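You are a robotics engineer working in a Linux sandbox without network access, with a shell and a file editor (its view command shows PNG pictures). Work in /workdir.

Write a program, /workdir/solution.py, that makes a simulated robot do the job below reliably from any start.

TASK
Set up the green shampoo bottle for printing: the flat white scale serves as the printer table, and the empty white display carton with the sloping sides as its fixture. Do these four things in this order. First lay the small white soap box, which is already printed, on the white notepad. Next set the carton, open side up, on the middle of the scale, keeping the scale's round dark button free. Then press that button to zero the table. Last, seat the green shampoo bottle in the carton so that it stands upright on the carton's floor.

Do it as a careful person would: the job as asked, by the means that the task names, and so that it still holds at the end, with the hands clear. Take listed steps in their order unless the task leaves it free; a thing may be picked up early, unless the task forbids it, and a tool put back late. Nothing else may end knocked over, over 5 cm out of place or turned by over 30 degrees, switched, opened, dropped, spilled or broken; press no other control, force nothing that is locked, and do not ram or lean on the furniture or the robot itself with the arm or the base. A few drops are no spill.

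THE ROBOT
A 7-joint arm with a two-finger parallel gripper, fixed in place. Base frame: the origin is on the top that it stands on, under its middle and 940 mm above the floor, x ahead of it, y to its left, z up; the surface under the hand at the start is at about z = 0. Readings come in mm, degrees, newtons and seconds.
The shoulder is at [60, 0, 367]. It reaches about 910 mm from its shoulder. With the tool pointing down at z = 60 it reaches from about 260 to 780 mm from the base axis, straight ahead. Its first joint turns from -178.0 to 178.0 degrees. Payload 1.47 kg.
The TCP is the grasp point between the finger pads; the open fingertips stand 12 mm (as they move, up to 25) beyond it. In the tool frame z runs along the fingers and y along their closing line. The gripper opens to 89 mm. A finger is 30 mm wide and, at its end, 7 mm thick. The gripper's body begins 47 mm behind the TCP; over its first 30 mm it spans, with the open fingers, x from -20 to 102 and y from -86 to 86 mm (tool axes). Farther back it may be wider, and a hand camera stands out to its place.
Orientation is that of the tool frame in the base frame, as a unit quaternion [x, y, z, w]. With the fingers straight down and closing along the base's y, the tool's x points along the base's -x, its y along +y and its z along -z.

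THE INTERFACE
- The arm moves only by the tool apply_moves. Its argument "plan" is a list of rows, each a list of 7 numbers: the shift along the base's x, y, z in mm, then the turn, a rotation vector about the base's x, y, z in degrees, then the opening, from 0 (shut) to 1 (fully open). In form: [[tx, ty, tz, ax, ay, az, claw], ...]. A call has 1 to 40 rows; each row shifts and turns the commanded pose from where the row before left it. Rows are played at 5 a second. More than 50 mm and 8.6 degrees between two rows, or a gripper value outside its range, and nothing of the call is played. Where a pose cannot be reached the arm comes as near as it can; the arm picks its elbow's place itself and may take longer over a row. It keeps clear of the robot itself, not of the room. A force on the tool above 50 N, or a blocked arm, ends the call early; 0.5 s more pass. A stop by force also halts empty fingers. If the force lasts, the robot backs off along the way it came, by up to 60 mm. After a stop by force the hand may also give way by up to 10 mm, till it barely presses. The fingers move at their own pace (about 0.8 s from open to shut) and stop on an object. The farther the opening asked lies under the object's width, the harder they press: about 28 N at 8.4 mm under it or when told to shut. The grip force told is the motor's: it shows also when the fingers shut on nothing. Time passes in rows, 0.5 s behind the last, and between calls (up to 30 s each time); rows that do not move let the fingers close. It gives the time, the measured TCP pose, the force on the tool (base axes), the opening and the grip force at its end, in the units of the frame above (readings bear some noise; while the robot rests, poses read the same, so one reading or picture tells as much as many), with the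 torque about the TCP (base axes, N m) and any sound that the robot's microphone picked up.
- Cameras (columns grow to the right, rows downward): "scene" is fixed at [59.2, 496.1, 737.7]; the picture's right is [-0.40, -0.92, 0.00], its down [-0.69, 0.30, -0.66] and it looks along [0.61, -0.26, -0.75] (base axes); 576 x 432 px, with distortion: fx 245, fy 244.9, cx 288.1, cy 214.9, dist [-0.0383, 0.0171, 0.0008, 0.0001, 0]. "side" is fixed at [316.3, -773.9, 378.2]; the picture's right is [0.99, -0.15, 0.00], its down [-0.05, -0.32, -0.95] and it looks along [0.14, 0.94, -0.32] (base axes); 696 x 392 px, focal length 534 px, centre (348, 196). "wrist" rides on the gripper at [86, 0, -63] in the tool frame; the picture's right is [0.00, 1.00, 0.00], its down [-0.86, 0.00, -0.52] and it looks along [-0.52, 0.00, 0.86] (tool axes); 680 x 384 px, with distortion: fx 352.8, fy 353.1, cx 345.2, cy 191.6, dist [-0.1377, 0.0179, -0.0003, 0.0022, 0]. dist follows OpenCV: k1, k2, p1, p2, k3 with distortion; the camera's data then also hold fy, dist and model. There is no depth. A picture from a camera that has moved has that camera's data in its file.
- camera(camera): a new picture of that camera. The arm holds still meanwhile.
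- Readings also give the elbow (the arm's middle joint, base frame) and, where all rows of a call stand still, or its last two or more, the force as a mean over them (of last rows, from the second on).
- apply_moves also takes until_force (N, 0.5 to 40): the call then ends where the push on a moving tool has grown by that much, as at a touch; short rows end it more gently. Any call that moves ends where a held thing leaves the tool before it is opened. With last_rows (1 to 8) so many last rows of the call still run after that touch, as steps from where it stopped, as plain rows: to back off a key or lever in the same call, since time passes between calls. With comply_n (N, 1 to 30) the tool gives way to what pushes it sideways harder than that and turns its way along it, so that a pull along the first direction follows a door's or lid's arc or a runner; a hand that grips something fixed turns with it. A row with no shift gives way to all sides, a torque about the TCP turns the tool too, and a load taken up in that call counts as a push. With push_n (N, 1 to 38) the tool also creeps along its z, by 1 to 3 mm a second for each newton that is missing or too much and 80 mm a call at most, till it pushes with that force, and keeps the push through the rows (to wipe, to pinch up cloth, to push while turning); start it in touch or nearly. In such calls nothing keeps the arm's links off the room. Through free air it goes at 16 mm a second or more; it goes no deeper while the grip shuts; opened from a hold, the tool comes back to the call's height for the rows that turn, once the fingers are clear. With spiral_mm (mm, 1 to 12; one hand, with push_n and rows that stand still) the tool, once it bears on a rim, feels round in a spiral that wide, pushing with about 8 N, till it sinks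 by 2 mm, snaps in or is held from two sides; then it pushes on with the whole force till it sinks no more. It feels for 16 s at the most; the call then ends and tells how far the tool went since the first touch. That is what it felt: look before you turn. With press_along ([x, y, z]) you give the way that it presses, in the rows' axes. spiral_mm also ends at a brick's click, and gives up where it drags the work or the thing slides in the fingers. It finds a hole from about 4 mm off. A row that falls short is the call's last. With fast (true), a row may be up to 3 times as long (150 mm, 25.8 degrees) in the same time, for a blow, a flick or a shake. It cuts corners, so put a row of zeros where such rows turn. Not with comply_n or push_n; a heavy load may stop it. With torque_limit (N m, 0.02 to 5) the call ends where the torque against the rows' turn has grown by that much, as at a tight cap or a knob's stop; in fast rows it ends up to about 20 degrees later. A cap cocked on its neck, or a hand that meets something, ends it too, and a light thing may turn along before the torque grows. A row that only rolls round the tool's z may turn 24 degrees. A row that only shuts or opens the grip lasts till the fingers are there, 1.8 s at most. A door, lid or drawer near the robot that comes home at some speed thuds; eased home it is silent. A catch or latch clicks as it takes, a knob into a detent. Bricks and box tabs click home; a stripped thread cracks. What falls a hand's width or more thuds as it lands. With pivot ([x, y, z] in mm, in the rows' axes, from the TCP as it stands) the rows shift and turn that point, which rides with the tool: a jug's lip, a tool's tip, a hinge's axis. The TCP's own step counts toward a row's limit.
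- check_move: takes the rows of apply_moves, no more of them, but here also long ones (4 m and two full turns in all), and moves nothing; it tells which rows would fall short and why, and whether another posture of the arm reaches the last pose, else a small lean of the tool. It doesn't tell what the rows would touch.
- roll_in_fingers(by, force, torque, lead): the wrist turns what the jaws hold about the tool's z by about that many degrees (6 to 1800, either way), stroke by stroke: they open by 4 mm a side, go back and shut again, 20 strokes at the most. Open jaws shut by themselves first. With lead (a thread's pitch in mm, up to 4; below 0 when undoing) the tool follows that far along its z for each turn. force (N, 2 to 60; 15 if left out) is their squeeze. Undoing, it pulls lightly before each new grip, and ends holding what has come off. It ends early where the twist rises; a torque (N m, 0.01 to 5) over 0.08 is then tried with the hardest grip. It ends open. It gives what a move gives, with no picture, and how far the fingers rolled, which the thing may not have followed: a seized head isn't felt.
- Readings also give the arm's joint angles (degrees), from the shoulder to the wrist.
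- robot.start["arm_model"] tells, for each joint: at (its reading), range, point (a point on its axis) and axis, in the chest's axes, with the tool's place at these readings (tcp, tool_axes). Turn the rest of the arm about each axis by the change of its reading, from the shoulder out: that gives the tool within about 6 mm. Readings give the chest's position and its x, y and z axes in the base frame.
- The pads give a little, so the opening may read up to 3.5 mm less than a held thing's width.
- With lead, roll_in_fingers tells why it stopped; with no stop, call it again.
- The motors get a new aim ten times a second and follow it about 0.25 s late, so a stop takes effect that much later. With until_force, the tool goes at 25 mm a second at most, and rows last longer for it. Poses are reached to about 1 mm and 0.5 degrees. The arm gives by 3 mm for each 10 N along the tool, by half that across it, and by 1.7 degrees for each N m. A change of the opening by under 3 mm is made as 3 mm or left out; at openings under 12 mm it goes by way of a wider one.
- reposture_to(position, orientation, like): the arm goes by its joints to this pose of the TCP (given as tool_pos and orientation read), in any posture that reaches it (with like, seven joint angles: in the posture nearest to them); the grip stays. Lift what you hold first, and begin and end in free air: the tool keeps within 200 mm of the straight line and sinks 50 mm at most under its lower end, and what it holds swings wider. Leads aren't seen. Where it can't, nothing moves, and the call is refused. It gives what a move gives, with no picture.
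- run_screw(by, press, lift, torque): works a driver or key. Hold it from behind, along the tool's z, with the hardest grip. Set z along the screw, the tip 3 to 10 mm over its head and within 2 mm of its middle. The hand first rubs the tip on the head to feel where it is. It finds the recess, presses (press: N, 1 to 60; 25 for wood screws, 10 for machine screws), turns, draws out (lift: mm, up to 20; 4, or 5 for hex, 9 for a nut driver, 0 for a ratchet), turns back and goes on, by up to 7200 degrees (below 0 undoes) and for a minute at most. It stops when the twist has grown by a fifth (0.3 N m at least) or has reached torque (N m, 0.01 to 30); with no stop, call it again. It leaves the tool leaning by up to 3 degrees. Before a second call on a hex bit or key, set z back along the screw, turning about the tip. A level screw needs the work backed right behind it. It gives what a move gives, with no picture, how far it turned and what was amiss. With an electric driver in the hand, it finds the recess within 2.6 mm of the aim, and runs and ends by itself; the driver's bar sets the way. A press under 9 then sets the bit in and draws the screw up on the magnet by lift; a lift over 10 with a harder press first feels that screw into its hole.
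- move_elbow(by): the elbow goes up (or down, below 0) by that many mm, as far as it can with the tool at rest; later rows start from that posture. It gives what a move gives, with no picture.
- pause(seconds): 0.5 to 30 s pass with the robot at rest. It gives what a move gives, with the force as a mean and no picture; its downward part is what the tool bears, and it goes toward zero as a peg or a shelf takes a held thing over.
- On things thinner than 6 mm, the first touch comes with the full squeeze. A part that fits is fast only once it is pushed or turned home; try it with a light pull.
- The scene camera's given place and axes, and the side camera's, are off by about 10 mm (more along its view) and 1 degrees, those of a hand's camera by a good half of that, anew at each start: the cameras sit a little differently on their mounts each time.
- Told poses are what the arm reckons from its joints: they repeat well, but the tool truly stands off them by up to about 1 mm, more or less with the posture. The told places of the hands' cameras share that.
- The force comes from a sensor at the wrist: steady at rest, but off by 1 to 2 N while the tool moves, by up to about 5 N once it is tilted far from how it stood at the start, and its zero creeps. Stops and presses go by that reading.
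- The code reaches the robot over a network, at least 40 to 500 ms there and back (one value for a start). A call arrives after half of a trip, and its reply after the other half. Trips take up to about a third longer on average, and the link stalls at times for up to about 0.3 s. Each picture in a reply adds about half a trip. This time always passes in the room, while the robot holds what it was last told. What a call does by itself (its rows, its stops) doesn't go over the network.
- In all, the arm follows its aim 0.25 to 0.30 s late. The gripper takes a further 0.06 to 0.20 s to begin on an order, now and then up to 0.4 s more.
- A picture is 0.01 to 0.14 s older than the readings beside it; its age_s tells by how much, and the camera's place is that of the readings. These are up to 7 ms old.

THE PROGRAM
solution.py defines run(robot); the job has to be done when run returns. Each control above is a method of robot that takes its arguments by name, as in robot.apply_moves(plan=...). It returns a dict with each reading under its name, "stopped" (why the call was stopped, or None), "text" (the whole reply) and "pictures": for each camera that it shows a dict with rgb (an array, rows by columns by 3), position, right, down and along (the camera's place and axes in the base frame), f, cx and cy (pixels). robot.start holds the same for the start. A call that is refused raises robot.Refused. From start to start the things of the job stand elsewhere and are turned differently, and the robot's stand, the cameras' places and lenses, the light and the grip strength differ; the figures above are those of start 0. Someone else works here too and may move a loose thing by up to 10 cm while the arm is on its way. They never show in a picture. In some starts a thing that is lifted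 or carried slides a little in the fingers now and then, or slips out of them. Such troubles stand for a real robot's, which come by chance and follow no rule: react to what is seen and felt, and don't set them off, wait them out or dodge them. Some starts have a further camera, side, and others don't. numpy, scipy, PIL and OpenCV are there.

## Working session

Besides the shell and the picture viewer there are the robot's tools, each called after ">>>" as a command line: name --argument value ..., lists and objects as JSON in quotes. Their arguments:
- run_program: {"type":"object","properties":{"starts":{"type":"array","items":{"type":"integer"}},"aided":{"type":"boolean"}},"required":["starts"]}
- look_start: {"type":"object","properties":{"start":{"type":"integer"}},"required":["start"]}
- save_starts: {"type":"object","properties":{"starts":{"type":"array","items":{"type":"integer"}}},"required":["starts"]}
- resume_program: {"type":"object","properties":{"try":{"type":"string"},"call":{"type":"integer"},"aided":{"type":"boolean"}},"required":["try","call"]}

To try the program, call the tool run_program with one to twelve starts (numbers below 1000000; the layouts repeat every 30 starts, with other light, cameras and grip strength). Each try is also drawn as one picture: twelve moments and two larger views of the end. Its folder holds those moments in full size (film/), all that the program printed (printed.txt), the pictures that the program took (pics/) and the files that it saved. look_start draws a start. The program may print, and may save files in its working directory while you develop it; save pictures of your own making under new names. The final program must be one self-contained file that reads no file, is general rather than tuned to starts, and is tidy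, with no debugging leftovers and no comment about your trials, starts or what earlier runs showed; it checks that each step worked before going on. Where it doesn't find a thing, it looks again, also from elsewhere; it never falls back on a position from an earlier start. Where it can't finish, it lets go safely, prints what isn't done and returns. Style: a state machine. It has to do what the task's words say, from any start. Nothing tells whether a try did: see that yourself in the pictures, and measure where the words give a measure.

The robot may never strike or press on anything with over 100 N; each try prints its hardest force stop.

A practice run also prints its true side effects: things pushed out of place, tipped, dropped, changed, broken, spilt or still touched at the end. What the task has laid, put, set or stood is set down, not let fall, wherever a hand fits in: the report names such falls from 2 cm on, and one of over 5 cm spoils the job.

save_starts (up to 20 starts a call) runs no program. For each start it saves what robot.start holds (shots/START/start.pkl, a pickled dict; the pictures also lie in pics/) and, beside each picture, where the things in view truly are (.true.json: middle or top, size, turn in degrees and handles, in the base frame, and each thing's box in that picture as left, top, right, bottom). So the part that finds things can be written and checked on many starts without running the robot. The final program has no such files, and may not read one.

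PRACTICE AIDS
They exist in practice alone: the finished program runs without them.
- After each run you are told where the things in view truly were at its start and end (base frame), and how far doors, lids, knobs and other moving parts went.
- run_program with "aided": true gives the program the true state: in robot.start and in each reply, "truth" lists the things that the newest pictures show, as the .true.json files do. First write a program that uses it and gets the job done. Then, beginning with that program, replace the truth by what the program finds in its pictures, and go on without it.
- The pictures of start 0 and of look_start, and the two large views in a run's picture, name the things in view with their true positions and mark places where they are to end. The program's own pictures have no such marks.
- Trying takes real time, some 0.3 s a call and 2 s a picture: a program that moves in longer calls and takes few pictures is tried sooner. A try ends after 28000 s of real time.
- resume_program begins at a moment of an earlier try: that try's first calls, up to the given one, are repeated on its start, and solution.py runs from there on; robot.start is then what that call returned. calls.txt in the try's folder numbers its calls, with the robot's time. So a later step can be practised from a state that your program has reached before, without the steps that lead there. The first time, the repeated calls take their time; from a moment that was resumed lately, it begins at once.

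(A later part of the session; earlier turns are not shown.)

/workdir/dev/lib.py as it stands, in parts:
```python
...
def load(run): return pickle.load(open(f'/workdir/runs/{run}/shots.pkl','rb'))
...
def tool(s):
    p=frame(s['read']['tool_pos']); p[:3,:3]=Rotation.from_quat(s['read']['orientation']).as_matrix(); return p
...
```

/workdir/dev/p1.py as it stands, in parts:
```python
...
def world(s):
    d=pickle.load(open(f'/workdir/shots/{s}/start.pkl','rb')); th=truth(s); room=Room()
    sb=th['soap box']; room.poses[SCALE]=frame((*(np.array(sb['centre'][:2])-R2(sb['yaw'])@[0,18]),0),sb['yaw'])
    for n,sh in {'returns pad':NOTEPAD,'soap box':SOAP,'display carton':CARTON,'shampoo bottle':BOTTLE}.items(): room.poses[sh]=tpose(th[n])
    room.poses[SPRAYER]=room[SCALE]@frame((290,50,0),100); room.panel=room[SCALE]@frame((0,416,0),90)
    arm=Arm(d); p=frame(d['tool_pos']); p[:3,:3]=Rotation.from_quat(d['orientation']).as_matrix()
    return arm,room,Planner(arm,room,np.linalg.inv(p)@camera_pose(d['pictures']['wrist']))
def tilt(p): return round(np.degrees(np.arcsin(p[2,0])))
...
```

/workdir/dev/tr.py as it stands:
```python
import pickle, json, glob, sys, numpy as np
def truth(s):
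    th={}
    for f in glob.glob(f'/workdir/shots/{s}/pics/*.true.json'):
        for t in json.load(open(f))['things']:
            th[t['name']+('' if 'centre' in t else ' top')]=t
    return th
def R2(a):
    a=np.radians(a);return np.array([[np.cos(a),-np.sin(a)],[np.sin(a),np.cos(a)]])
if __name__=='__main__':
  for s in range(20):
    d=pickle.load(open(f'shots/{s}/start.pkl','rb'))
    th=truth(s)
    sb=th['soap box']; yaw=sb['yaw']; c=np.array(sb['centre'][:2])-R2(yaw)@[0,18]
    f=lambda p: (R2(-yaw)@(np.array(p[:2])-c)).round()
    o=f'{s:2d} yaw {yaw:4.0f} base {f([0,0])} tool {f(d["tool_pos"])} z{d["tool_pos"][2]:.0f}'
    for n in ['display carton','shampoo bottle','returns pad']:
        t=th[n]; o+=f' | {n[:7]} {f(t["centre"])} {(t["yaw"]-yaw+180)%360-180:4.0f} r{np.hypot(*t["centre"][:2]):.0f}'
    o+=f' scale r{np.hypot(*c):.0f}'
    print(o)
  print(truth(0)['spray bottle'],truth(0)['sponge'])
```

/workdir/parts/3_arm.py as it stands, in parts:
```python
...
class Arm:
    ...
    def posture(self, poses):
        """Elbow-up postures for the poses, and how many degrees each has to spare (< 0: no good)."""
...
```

```bash
cd /workdir && sed -n 18,62p runs/010_start15/dev.txt | cut -c1-190; grep -h "stop: touch" runs/0{07,08,09,10}*/dev.txt | awk '{print $5}' | sort -n | tr '\n' ' '; python - <<'E'
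import sys; sys.path.insert(0,'dev')
from tr import truth
import numpy as np
for s in range(20):
    t=truth(s); c=np.array(t['shampoo bottle']['centre']); print(s, round(np.hypot(c[0]-60,c[1])),end=' | ')
E
```

```text
  78.2 PLAN soap box
  89.2    reposture [ -15.  -27.   -2.  163.   24.   74. -150.]
  89.2    find notepad #12 n1 True m 0.69 cov 0.85 at [199 123   0] err [0 1 0] 0
  94.7    reposture [ 52. -54.   0. 172.   1.  62. -52.]
  94.7    find notepad #13 n2 True m 0.71 cov 1.00 at [199 123   0] err [0 1 0] 1
 101.3    reposture [ -50.  -28.   -3.  150.    7.   67. -145.]
 101.3    find soap box #14 n1 True m 0.75 cov 0.80 at [ 247 -199   18] err [-1  1  0] 0
 106.7    reposture [ -88.    8.   -8.  130.   29.   84. -156.]
 106.7    find soap box #15 n2 True m 0.71 cov 0.80 at [ 247 -199   18] err [-1  1  0] 0
 106.7 APPROACH soap box
 120.6    find soap box #16 n1 True m 0.61 cov 0.84 at [ 248 -196   18] err [0 4 0] 0
 123.0    find soap box #17 n1 True m 0.56 cov 0.84 at [ 248 -196   18] err [0 4 0] 0
 126.8 GRASP soap box
 129.0    grip 0.0 -> 61.2
 129.0 CARRY soap box
 129.0    way [43, 43, 43, 43, 43, 25, 25, 34, 34, 34, 34] grasp [ 1.  0. 31.] tilt -15 J [-60.  16.   9. 157.  21.  21.  19.]
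 137.5    stop: stopped in row 23: the arm was blocked (arm near the robot's body); the commanded pose is now the measured one dz 0.2 F [-0.3, 0.0, -1.4] open 61.2
 137.5 !! SETBACK Setback stopped in row 23: the arm was blocked (arm near the robot's body); the commanded pose is now the measured one
 137.5 RECOVER soap box
 146.5    stop: touch dz 24.6 F [-0.5, -0.3, 0.3] open 61.2
 148.0    grip 86.0 -> 86.5
 150.3 PLAN soap box
 155.9    reposture [ 48. -49.   3. 168.  -6.  70. 142.]
 155.9    find notepad #18 n1 True m 0.72 cov 0.76 at [199 125   0] err [0 3 0] 0
 160.9    reposture [ 94.   9.  -2. 136. -20.  81. 164.]
 160.9    find notepad #19 n2 True m 0.72 cov 0.88 at [199 124   0] err [0 2 0] 0
 167.5    reposture [ -1. -22.   2. 154. -32.  71. 137.]
 167.5    find soap box #20 n1 True m 0.73 cov 0.80 at [ 248 -197   18] err [-1  4  0] 0
 173.4    reposture [-56. -39.  -0. 160.  -0.  59.  94.]
 173.4    find soap box #21 n2 True m 0.66 cov 0.84 at [ 249 -198   18] err [0 3 0] 0
 173.4 APPROACH soap box
 184.8    find soap box #22 n1 True m 0.62 cov 0.84 at [ 249 -197   18] err [0 4 0] 0
 187.6    find soap box #23 n1 True m 0.57 cov 0.84 at [ 249 -196   18] err [0 5 0] 0
 191.3 GRASP soap box
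 193.4    grip 0.0 -> 61.2
 193.4 CARRY soap box
 193.4    way [43, 43, 43, 43, 43, 25, 25, 34, 34, 34, 34] grasp [ 1.  0. 31.] tilt -15 J [-40.  16.  -8. 156.  33.  23.  11.]
 203.6    [truth] soap box [249.0, -201.0, 35.0] -90.0 -> [203.0, 124.0, 52.0] -6.0 tilt 0
 203.6    find notepad #24 n1 False m 0.33 cov 0.21 at [199 124   0] err [0 2 0] 0
 203.6 SET_DOWN soap box
 208.7    stop: touch dz 23.7 F [-0.2, 0.3, -0.1] open 61.2
 210.2    grip 86.0 -> 86.5
 212.6 CHECK soap box
 214.9    [truth] soap box [203.0, 124.0, 52.0] -6.0 -> [204.0, 124.0, 23.0] -6.0 tilt 0
 214.9    find soap box #25 n1 True m 0.61 cov 0.84 at [202 126   6] err [-2  2  0] 0
6.3 6.5 6.5 6.7 6.7 7.0 7.1 7.1 7.2 12.0 22.4 22.7 23.3 23.3 23.5 23.5 23.6 23.7 23.7 23.7 24.0 24.1 24.1 24.1 24.1 24.2 24.3 24.3 24.4 24.5 24.5 24.6 24.6 24.8 24.8 25.0 30.4 34.9 0 684 | 1 783 | 2 620 | 3 613 | 4 792 | 5 688 | 6 694 | 7 701 | 8 722 | 9 743 | 10 934 | 11 796 | 12 611 | 13 727 | 14 775 | 15 710 | 16 762 | 17 680 | 18 752 | 19 750 | 
```

View /workdir/runs/010_start13/film.png

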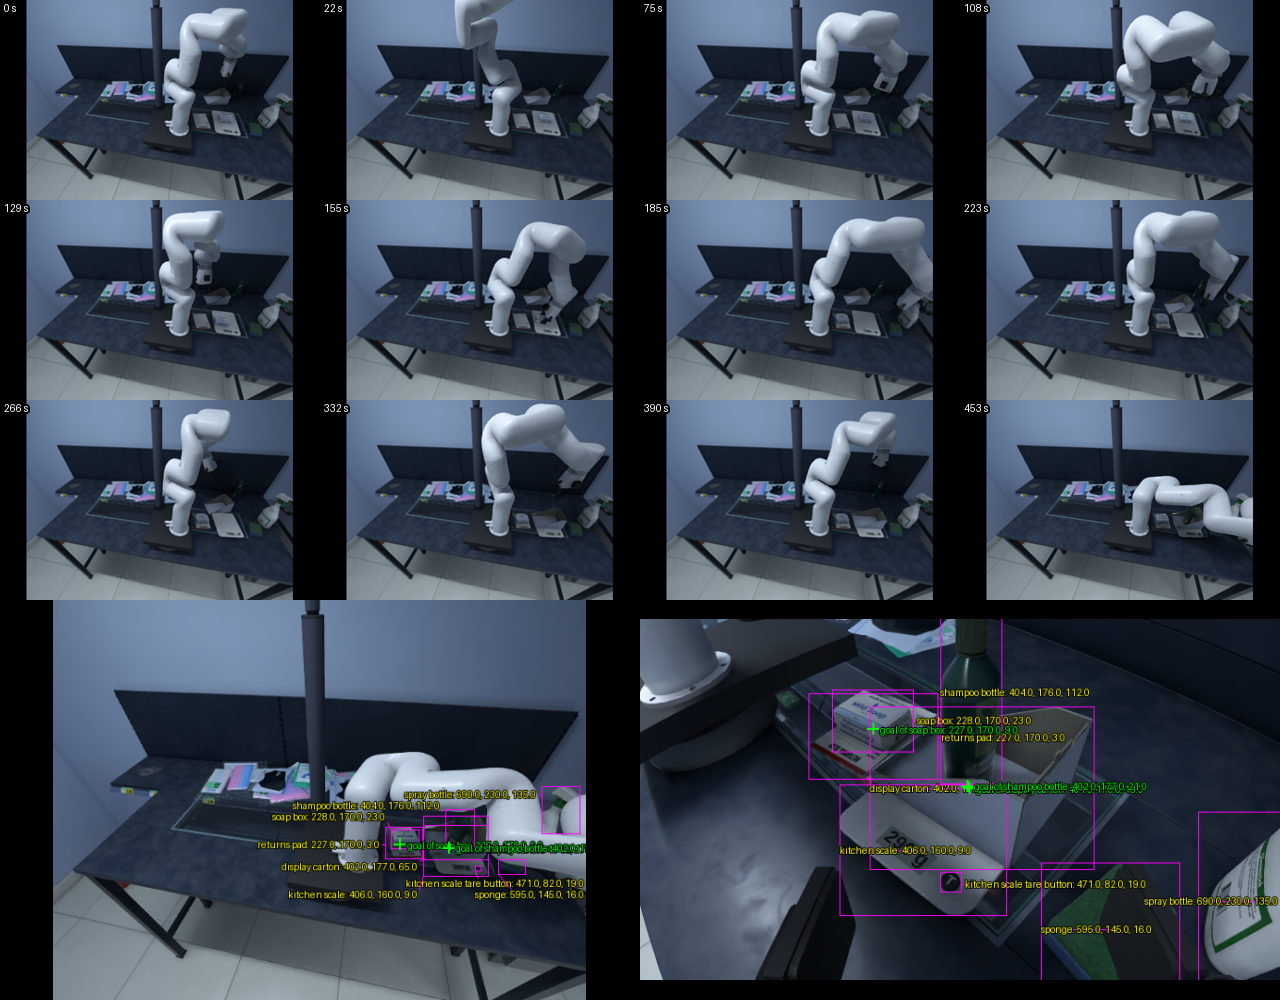

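```bash
cd /workdir && tail -18 runs/010_start13/dev.txt | cut -c1-170; cat > dev/t1.py <<'E'
exec(open('/workdir/dev/p1.py').read().split("if __name__")[0])
for run in sys.argv[1:]:
    sh=load(run); s=int(run.split('start')[1]); arm,room,pl=world(s)
    print(run)
    for i,x in enumerate(sh):
        q=np.array(x['read']['joint angles']); p=tool(x); (qq,),_=arm.posture(p[None])
        if np.abs(q-qq).max()>25 or x['read']['elbow'][2]<560: print('  ',i,x['tag'],p[:3,3].round(),tilt(p),q.round(),'plan',qq.round(),'elbow',np.round(x['read']['elbow']))
E
python dev/t1.py 010_start13 010_start15 010_start9 010_start14 008_start4 008_start8 008_start11 008_start12 009_start2; tail -12 runs/010_start13/calls.txt | cut -c1-200
```

```text
 415.2 SET_DOWN shampoo bottle
 422.9    stop: touch dz 24.5 F [-1.0, 0.2, -1.1] open 23.0
 424.5    grip 48.0 -> 48.0
 427.0 CHECK shampoo bottle
 429.2    [truth] shampoo bottle [399.0, 175.0, 193.0] 100.0 -> [404.0, 176.0, 112.0] 100.0 tilt 0
 429.2    find shampoo bottle #63 n1 True m 0.59 cov 1.00 at [403 175  21] err [-1 -1  0] 
 433.4    find shampoo bottle #64 n2 True m 0.57 cov 1.00 at [403 175  21] err [-1 -1  0] 
 433.4    find carton #64 n2 True m 0.58 cov 0.97 at [402 175  18] err [ 0 -2  0] -1
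 433.4 REVIEW 
 437.9    find soap box #65 n1 True m 0.76 cov 0.80 at [227 169   6] err [-1 -1  0] -1
 444.3    reposture [  -8.   -4.  -10.  148.   30.   78. -156.]
 444.3    find soap box #66 n2 True m 0.66 cov 0.86 at [227 169   6] err [-1 -1  0] -1
 444.3    find notepad #66 n2 True m 0.76 cov 1.00 at [226 169   0] err [-1 -1  0] 0
 448.4    find carton #67 n1 True m 0.56 cov 1.00 at [400 175  18] err [-2 -2  1] 0
 452.9    find carton #68 n2 True m 0.54 cov 1.00 at [403 175  18] err [ 1 -2  0] 0
 452.9    find scale #68 n2 True m 0.66 cov 1.00 at [405 159   0] err [-1 -1  0] 0
 452.9    find shampoo bottle #68 n2 True m 0.62 cov 1.00 at [402 175  21] err [-2 -1  0] 
 452.9 END done ['carton', 'scale', 'soap box', 'shampoo bottle'] cpu 154 pics 69 setbacks 4
010_start13
   55 approach shampoo bottle [568. 500. 222.] 45 [  35.   47.   -1.   76.   55.   55. -103.] plan [  34.   47.    0.   76.   55.   55. -103.] elbow [265. 141. 530.]
   61 approach shampoo bottle [564. 499. 224.] 45 [  31.   46.    6.   78.   51.   52. -102.] plan [  34.   45.    0.   78.   55.   54. -104.] elbow [269. 130. 535.]
   68 review  [552.  24. 183.] 72 [ -17.   71.    6.   47.   32.  124. -144.] plan [ -14.   71.    0.   47.   36.  125. -146.] elbow [343. -81. 412.]
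010_start15
   24 carry soap box [200. 125.  65.] -15 [  6.   3.  32. 173.  31.  18.  14.] plan [ 40.   2.   0. 173.  36.  19.  11.] elbow [115.  35. 658.]
   33 carry carton [ 305. -177.  114.] 15 [ -66.    4.   25.  154.   18.   34. -147.] plan [ -41.    3.    0.  154.   20.   34. -149.] elbow [107. -52. 656.]
   37 zero scale [ 176. -245.  164.] -12 [-81. -19.  26. 166.  -6.  36. -68.] plan [-59. -17.   0. 165. -19.  37. -58.] elbow [ 75.  54. 659.]
   39 plan shampoo bottle [ 297. -107.  284.] -15 [-38. -41.  24. 158.   0.  64. -81.] plan [-12. -38.   0. 157. -16.  66. -66.] elbow [-52. 113. 619.]
   41 plan shampoo bottle [ 456. -567.  311.] 36 [ -68.   54.    2.   44.   34.   87. -100.] plan [ -67.   55.    0.   44.   36.   87. -101.] elbow [ 164. -248.  494.]
   42 approach shampoo bottle [ 490. -521.  287.] 15 [-53.  46.  -4.  57.  19.  78. -98.] plan [-56.  46.   0.  57.  15.  78. -96.] elbow [ 206. -201.  531.]
   43 approach shampoo bottle [ 538. -520.  227.] 15 [-51.  58.  -3.  47.  19.  76. -95.] plan [-52.  58.   0.  47.  16.  76. -94.] elbow [ 232. -216.  478.]
   46 check shampoo bottle [ 143. -300.  306.] 48 [ -66.   -0.  -30.  127.   28.   94. -149.] plan [ -97.   -0.    0.  127.   28.   94. -149.] elbow [ 53. -50. 660.]
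010_start9
   18 carry soap box [ 287. -141.   65.] -15 [ -7.  12. -26. 158.  45.  26.  15.] plan [-35.  11.   0. 159.  35.  22.  22.] elbow [166. -35. 643.]
   36 approach shampoo bottle [751. 253. 304.] 15 [21. 47. -0. 57. -4. 62. 15.] plan [21. 47.  0. 57. -4. 62. 15.] elbow [292.  90. 530.]
   37 approach shampoo bottle [751. 253. 227.] 15 [21. 49. -1. 65. -4. 51. 16.] plan [21. 49.  0. 65. -5. 51. 16.] elbow [299.  93. 518.]
010_start14
   13 plan soap box [409. -79. 163.] 60 [ -28.   43.   11.   95.    5.  102. -168.] plan [ -20.   42.    0.   95.   10.  102. -173.] elbow [ 273. -104.  547.]
   32 approach carton [438. 496. 137.] -15 [53. 42. -5. 90. 25. 49. 80.] plan [48. 42.  0. 90. 20. 48. 83.] elbow [206. 184. 550.]
   42 approach shampoo bottle [640. 446. 295.] 15 [42. 45. -7. 62.  6. 58. -3.] plan [38. 45.  0. 62. -0. 58.  0.] elbow [246. 158. 537.]
   43 approach shampoo bottle [667. 467. 226.] 15 [40. 59. -6. 48.  6. 58. -2.] plan [38. 59.  0. 49. -0. 57.  0.] elbow [275. 176. 473.]
   44 carry shampoo bottle [449. 197. 232.] 15 [ 70.  -1. -38. 137. -23.  42.  86.] plan [ 32.  -1.   0. 137. -22.  41.  86.] elbow [102.  22. 661.]
008_start4
   0 survey  [ 214. -380.  539.] 58 [-50. -52. -16. 149. -32.  25.  24.] plan [-68. -50.   0. 151.   0.  21.  -0.] elbow [-78. 143. 589.]
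   27 carry carton [ 466. -113.  130.] 0 [ 11.  14. -25. 139.  12.  29. 110.] plan [-16.  12.   0. 139.  -0.  28. 119.] elbow [178.  -0. 640.]
   36 approach shampoo bottle [ 789. -181.  295.] 30 [-17.  45.  13.  66. -37.  52.  62.] plan [ -9.  44.   0.  67. -26.  49.  57.] elbow [296. -60. 539.]
   37 approach shampoo bottle [ 810. -208.  226.] 30 [-17.  56.  11.  59. -38.  48.  61.] plan [-11.  55.   0.  60. -27.  45.  57.] elbow [322. -71. 489.]
008_start8
   0 survey  [ 214. -380.  540.] 58 [-47. -52. -18. 149. -37.  26.  26.] plan [-68. -50.   0. 151.   0.  21.  -0.] elbow [-88. 136. 586.]
   32 approach carton [551. 357. 133.] 0 [ 27.  40.  11.  93. -10.  47.  52.] plan [36. 40.  0. 93. -0. 47. 46.] elbow [259. 114. 556.]
   50 plan shampoo bottle [673. 320. 308.] -15 [16. 49. 13. 50.  5. 79. 99.] plan [23. 49.  0. 50. 15. 80. 95.] elbow [302.  83. 520.]
   51 approach shampoo bottle [661. 363. 281.] -15 [ 20.  52.  13.  51.   4.  75. 102.] plan [26. 51.  0. 51. 15. 76. 98.] elbow [302. 101. 509.]
   52 approach shampoo bottle [647. 415. 227.] -15 [ 25.  58.  13.  49.   4.  70. 106.] plan [ 31.  57.   0.  49.  15.  71. 102.] elbow [304. 127. 481.]
008_start11
   0 survey  [ 214. -380.  541.] 58 [-47. -52. -18. 149. -38.  27.  27.] plan [-68. -50.   0. 151.  -0.  21.   0.] elbow [-90. 135. 586.]
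   36 approach shampoo bottle [686. 414. 294.] 30 [ 24.  42.  19.  73. -39.  44.  50.] plan [ 36.  41.   0.  75. -22.  40.  42.] elbow [268. 110. 550.]
   37 approach shampoo bottle [719. 418. 225.] 30 [ 25.  54.  16.  64. -40.  41.  50.] plan [ 35.  53.   0.  65. -22.  37.  42.] elbow [295. 127. 497.]
008_start12
   4 survey  [ 213. -380.  540.] 58 [-52. -51. -15. 150. -30.  24.  21.] plan [-68. -50.   0. 151.   1.  21.  -1.] elbow [-73. 146. 590.]
   23 plan carton [283. 444. 295.] 12 [ 35.  -1.  28. 127.  -0.  41.   3.] plan [ 64.  -1.   0. 127.  -1.  42.   4.] elbow [ 80.  44. 661.]
   27 carry carton [389. 139. 131.] -15 [ 47.  12. -26. 139.  15.  46.   9.] plan [ 20.  11.   0. 139.   7.  45.  14.] elbow [149.  62. 644.]
009_start2
172 429.5 s camera
173 433.4 s apply_moves
174 433.7 s camera
175 437.9 s apply_moves
176 438.1 s camera
177 442.6 s apply_moves
178 444.3 s reposture_to
179 444.5 s camera
180 448.4 s apply_moves
181 448.6 s camera
182 452.9 s apply_moves
183 453.1 s camera
```

```bash
cd /workdir && cat dev/tr.py; python - <<'E'
import sys,pickle; sys.path.insert(0,'dev')
from tr import truth
import numpy as np
t=truth(10)
for k,v in t.items(): print(k,v.get('centre'),v.get('yaw'))
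d=pickle.load(open('shots/10/start.pkl','rb')); print(d['chest position'],d['arm_model']['point'][:2],d['arm_model']['range'])
for s in range(20):
    t=truth(s); sb=t['soap box']; print(s,sb['centre'][:2],sb['yaw'],end=' | ')
E
tail -5 runs/006_start10/printed.txt | cut -c1-200
```

```text
import pickle, json, glob, sys, numpy as np
def truth(s):
    th={}
    for f in glob.glob(f'/workdir/shots/{s}/pics/*.true.json'):
        for t in json.load(open(f))['things']:
            th[t['name']+('' if 'centre' in t else ' top')]=t
    return th
def R2(a):
    a=np.radians(a);return np.array([[np.cos(a),-np.sin(a)],[np.sin(a),np.cos(a)]])
if __name__=='__main__':
  for s in range(20):
    d=pickle.load(open(f'shots/{s}/start.pkl','rb'))
    th=truth(s)
    sb=th['soap box']; yaw=sb['yaw']; c=np.array(sb['centre'][:2])-R2(yaw)@[0,18]
    f=lambda p: (R2(-yaw)@(np.array(p[:2])-c)).round()
    o=f'{s:2d} yaw {yaw:4.0f} base {f([0,0])} tool {f(d["tool_pos"])} z{d["tool_pos"][2]:.0f}'
    for n in ['display carton','shampoo bottle','returns pad']:
        t=th[n]; o+=f' | {n[:7]} {f(t["centre"])} {(t["yaw"]-yaw+180)%360-180:4.0f} r{np.hypot(*t["centre"][:2]):.0f}'
    o+=f' scale r{np.hypot(*c):.0f}'
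    print(o)
  print(truth(0)['spray bottle'],truth(0)['sponge'])
soap box [750.0, 98.0, 35.0] 0.0
returns pad [312.0, 128.0, 3.0] 97.0
display carton [752.0, 345.0, 48.0] 80.0
kitchen scale pan top None 0.0
kitchen scale tare button [805.0, -6.0, 19.0] None
shampoo bottle [867.0, 471.0, 91.0] 112.0
kitchen scale [750.0, 80.0, 9.0] 0.0
black cloth mask pack [342.0, 316.0, 27.0] 99.0
kids mask pack [378.0, 337.0, 6.0] 166.0
[0.1, -0.1, 367.1] [[60.0, 0.0, 0.0], [60.0, 0.0, 0.0]] [[-175.0, 175.0], [-116.0, 118.0], [-175.0, 175.0], [-3.0, 181.0], [-175.0, 175.0], [-95.0, 178.0], [-175.0, 175.0]]
0 [529.0, -178.0] -45.0 | 1 [494.0, -143.0] -45.0 | 2 [450.0, 148.0] 0.0 | 3 [450.0, 148.0] 0.0 | 4 [529.0, -178.0] -45.0 | 5 [248.0, -300.0] -90.0 | 6 [317.0, 34.0] -45.0 | 7 [450.0, 248.0] 0.0 | 8 [550.0, 98.0] 0.0 | 9 [550.0, 98.0] 0.0 | 10 [750.0, 98.0] 0.0 | 11 [500.0, 148.0] 0.0 | 12 [450.0, 198.0] 0.0 | 13 [400.0, 198.0] 0.0 | 14 [450.0, 198.0] 0.0 | 15 [248.0, -200.0] -90.0 | 16 [494.0, -213.0] -45.0 | 17 [529.0, -390.0] -45.0 | 18 [500.0, 198.0] 0.0 | 19 [494.0, -143.0] -45.0 | 
```

View /workdir/runs/006_start10/film.png

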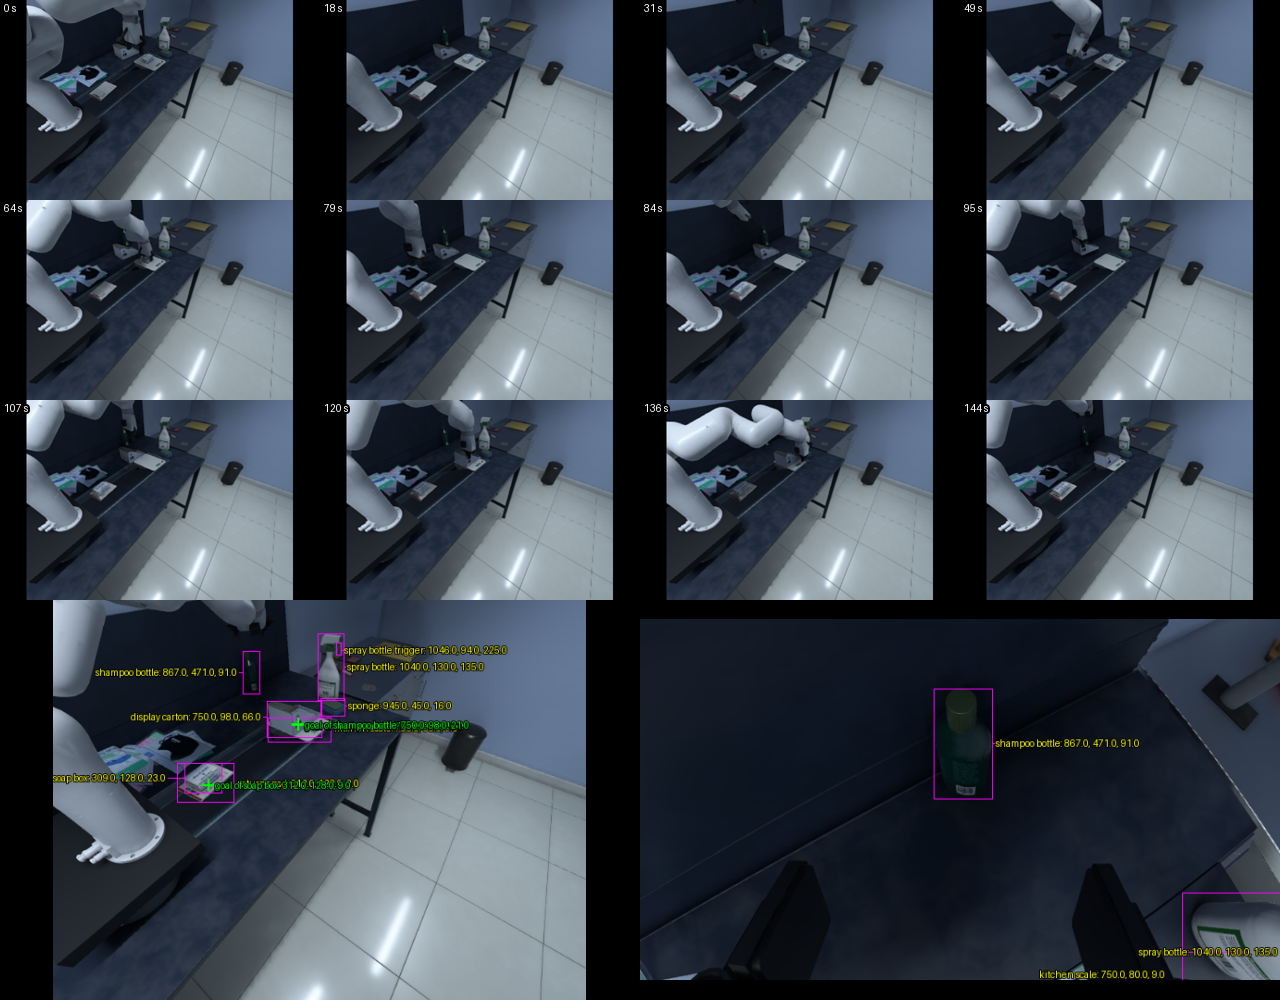

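```bash
cd /workdir && grep -n -B4 -A3 "APPRO.*\|truth" runs/010_start14/dev.txt | sed -n '/PLAN carton/,$p' | head -0; grep -B3 -A1 "has been moved" runs/010_start14/dev.txt runs/008_start8/dev.txt runs/009_start2/dev.txt | cut -c1-170; grep -n -i "left the tool" runs/006*/printed.txt | cut -c1-220; grep -n "allows" parts/*
```

```text
runs/010_start14/dev.txt- 163.1    find carton #25 n1 True m 0.56 cov 0.79 at [299 456   0] err [ 3 -1  0] 0
runs/010_start14/dev.txt- 165.7    [truth] carton [296.0, 457.0, 48.0] -48.0 -> [364.0, 447.0, 48.0] -49.0 tilt 0
runs/010_start14/dev.txt- 165.7    find carton #26 n1 True m 0.53 cov 0.64 at [365 444   0] err [ 1 -3  0] 0
runs/010_start14/dev.txt: 165.7 !! SETBACK Setback the carton has been moved
runs/010_start14/dev.txt- 165.7 RECOVER carton
--
runs/008_start8/dev.txt- 144.1    find soap box #16 n1 True m 0.60 cov 0.84 at [552  97  18] err [ 2 -1  0] 0
runs/008_start8/dev.txt- 149.5    [truth] soap box [550.0, 98.0, 35.0] 0.0 -> [530.0, 49.0, 35.0] 0.0 tilt 0
runs/008_start8/dev.txt- 149.5    find soap box #17 n1 True m 0.58 cov 0.66 at [532  48  18] err [ 2 -1  0] 1
runs/008_start8/dev.txt: 149.5 !! SETBACK Setback the soap box has been moved
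runs/008_start8/dev.txt- 149.5 RECOVER soap box
--
runs/009_start2/dev.txt- 113.8    find soap box #16 n1 True m 0.62 cov 0.84 at [450 149  18] err [0 1 0] 0
runs/009_start2/dev.txt- 116.9    [truth] soap box [450.0, 148.0, 35.0] 0.0 -> [431.0, 82.0, 35.0] 4.0 tilt 0
runs/009_start2/dev.txt- 116.9    find soap box #17 n1 True m 0.59 cov 0.64 at [431  83  18] err [0 1 0] 0
runs/009_start2/dev.txt: 116.9 !! SETBACK Setback the soap box has been moved
runs/009_start2/dev.txt- 116.9 RECOVER soap box
parts/3_arm.py:203:    def allows(self, poses):
parts/5_plan.py:59:        """A way for the empty hand, as direct as the room allows, or None."""
```

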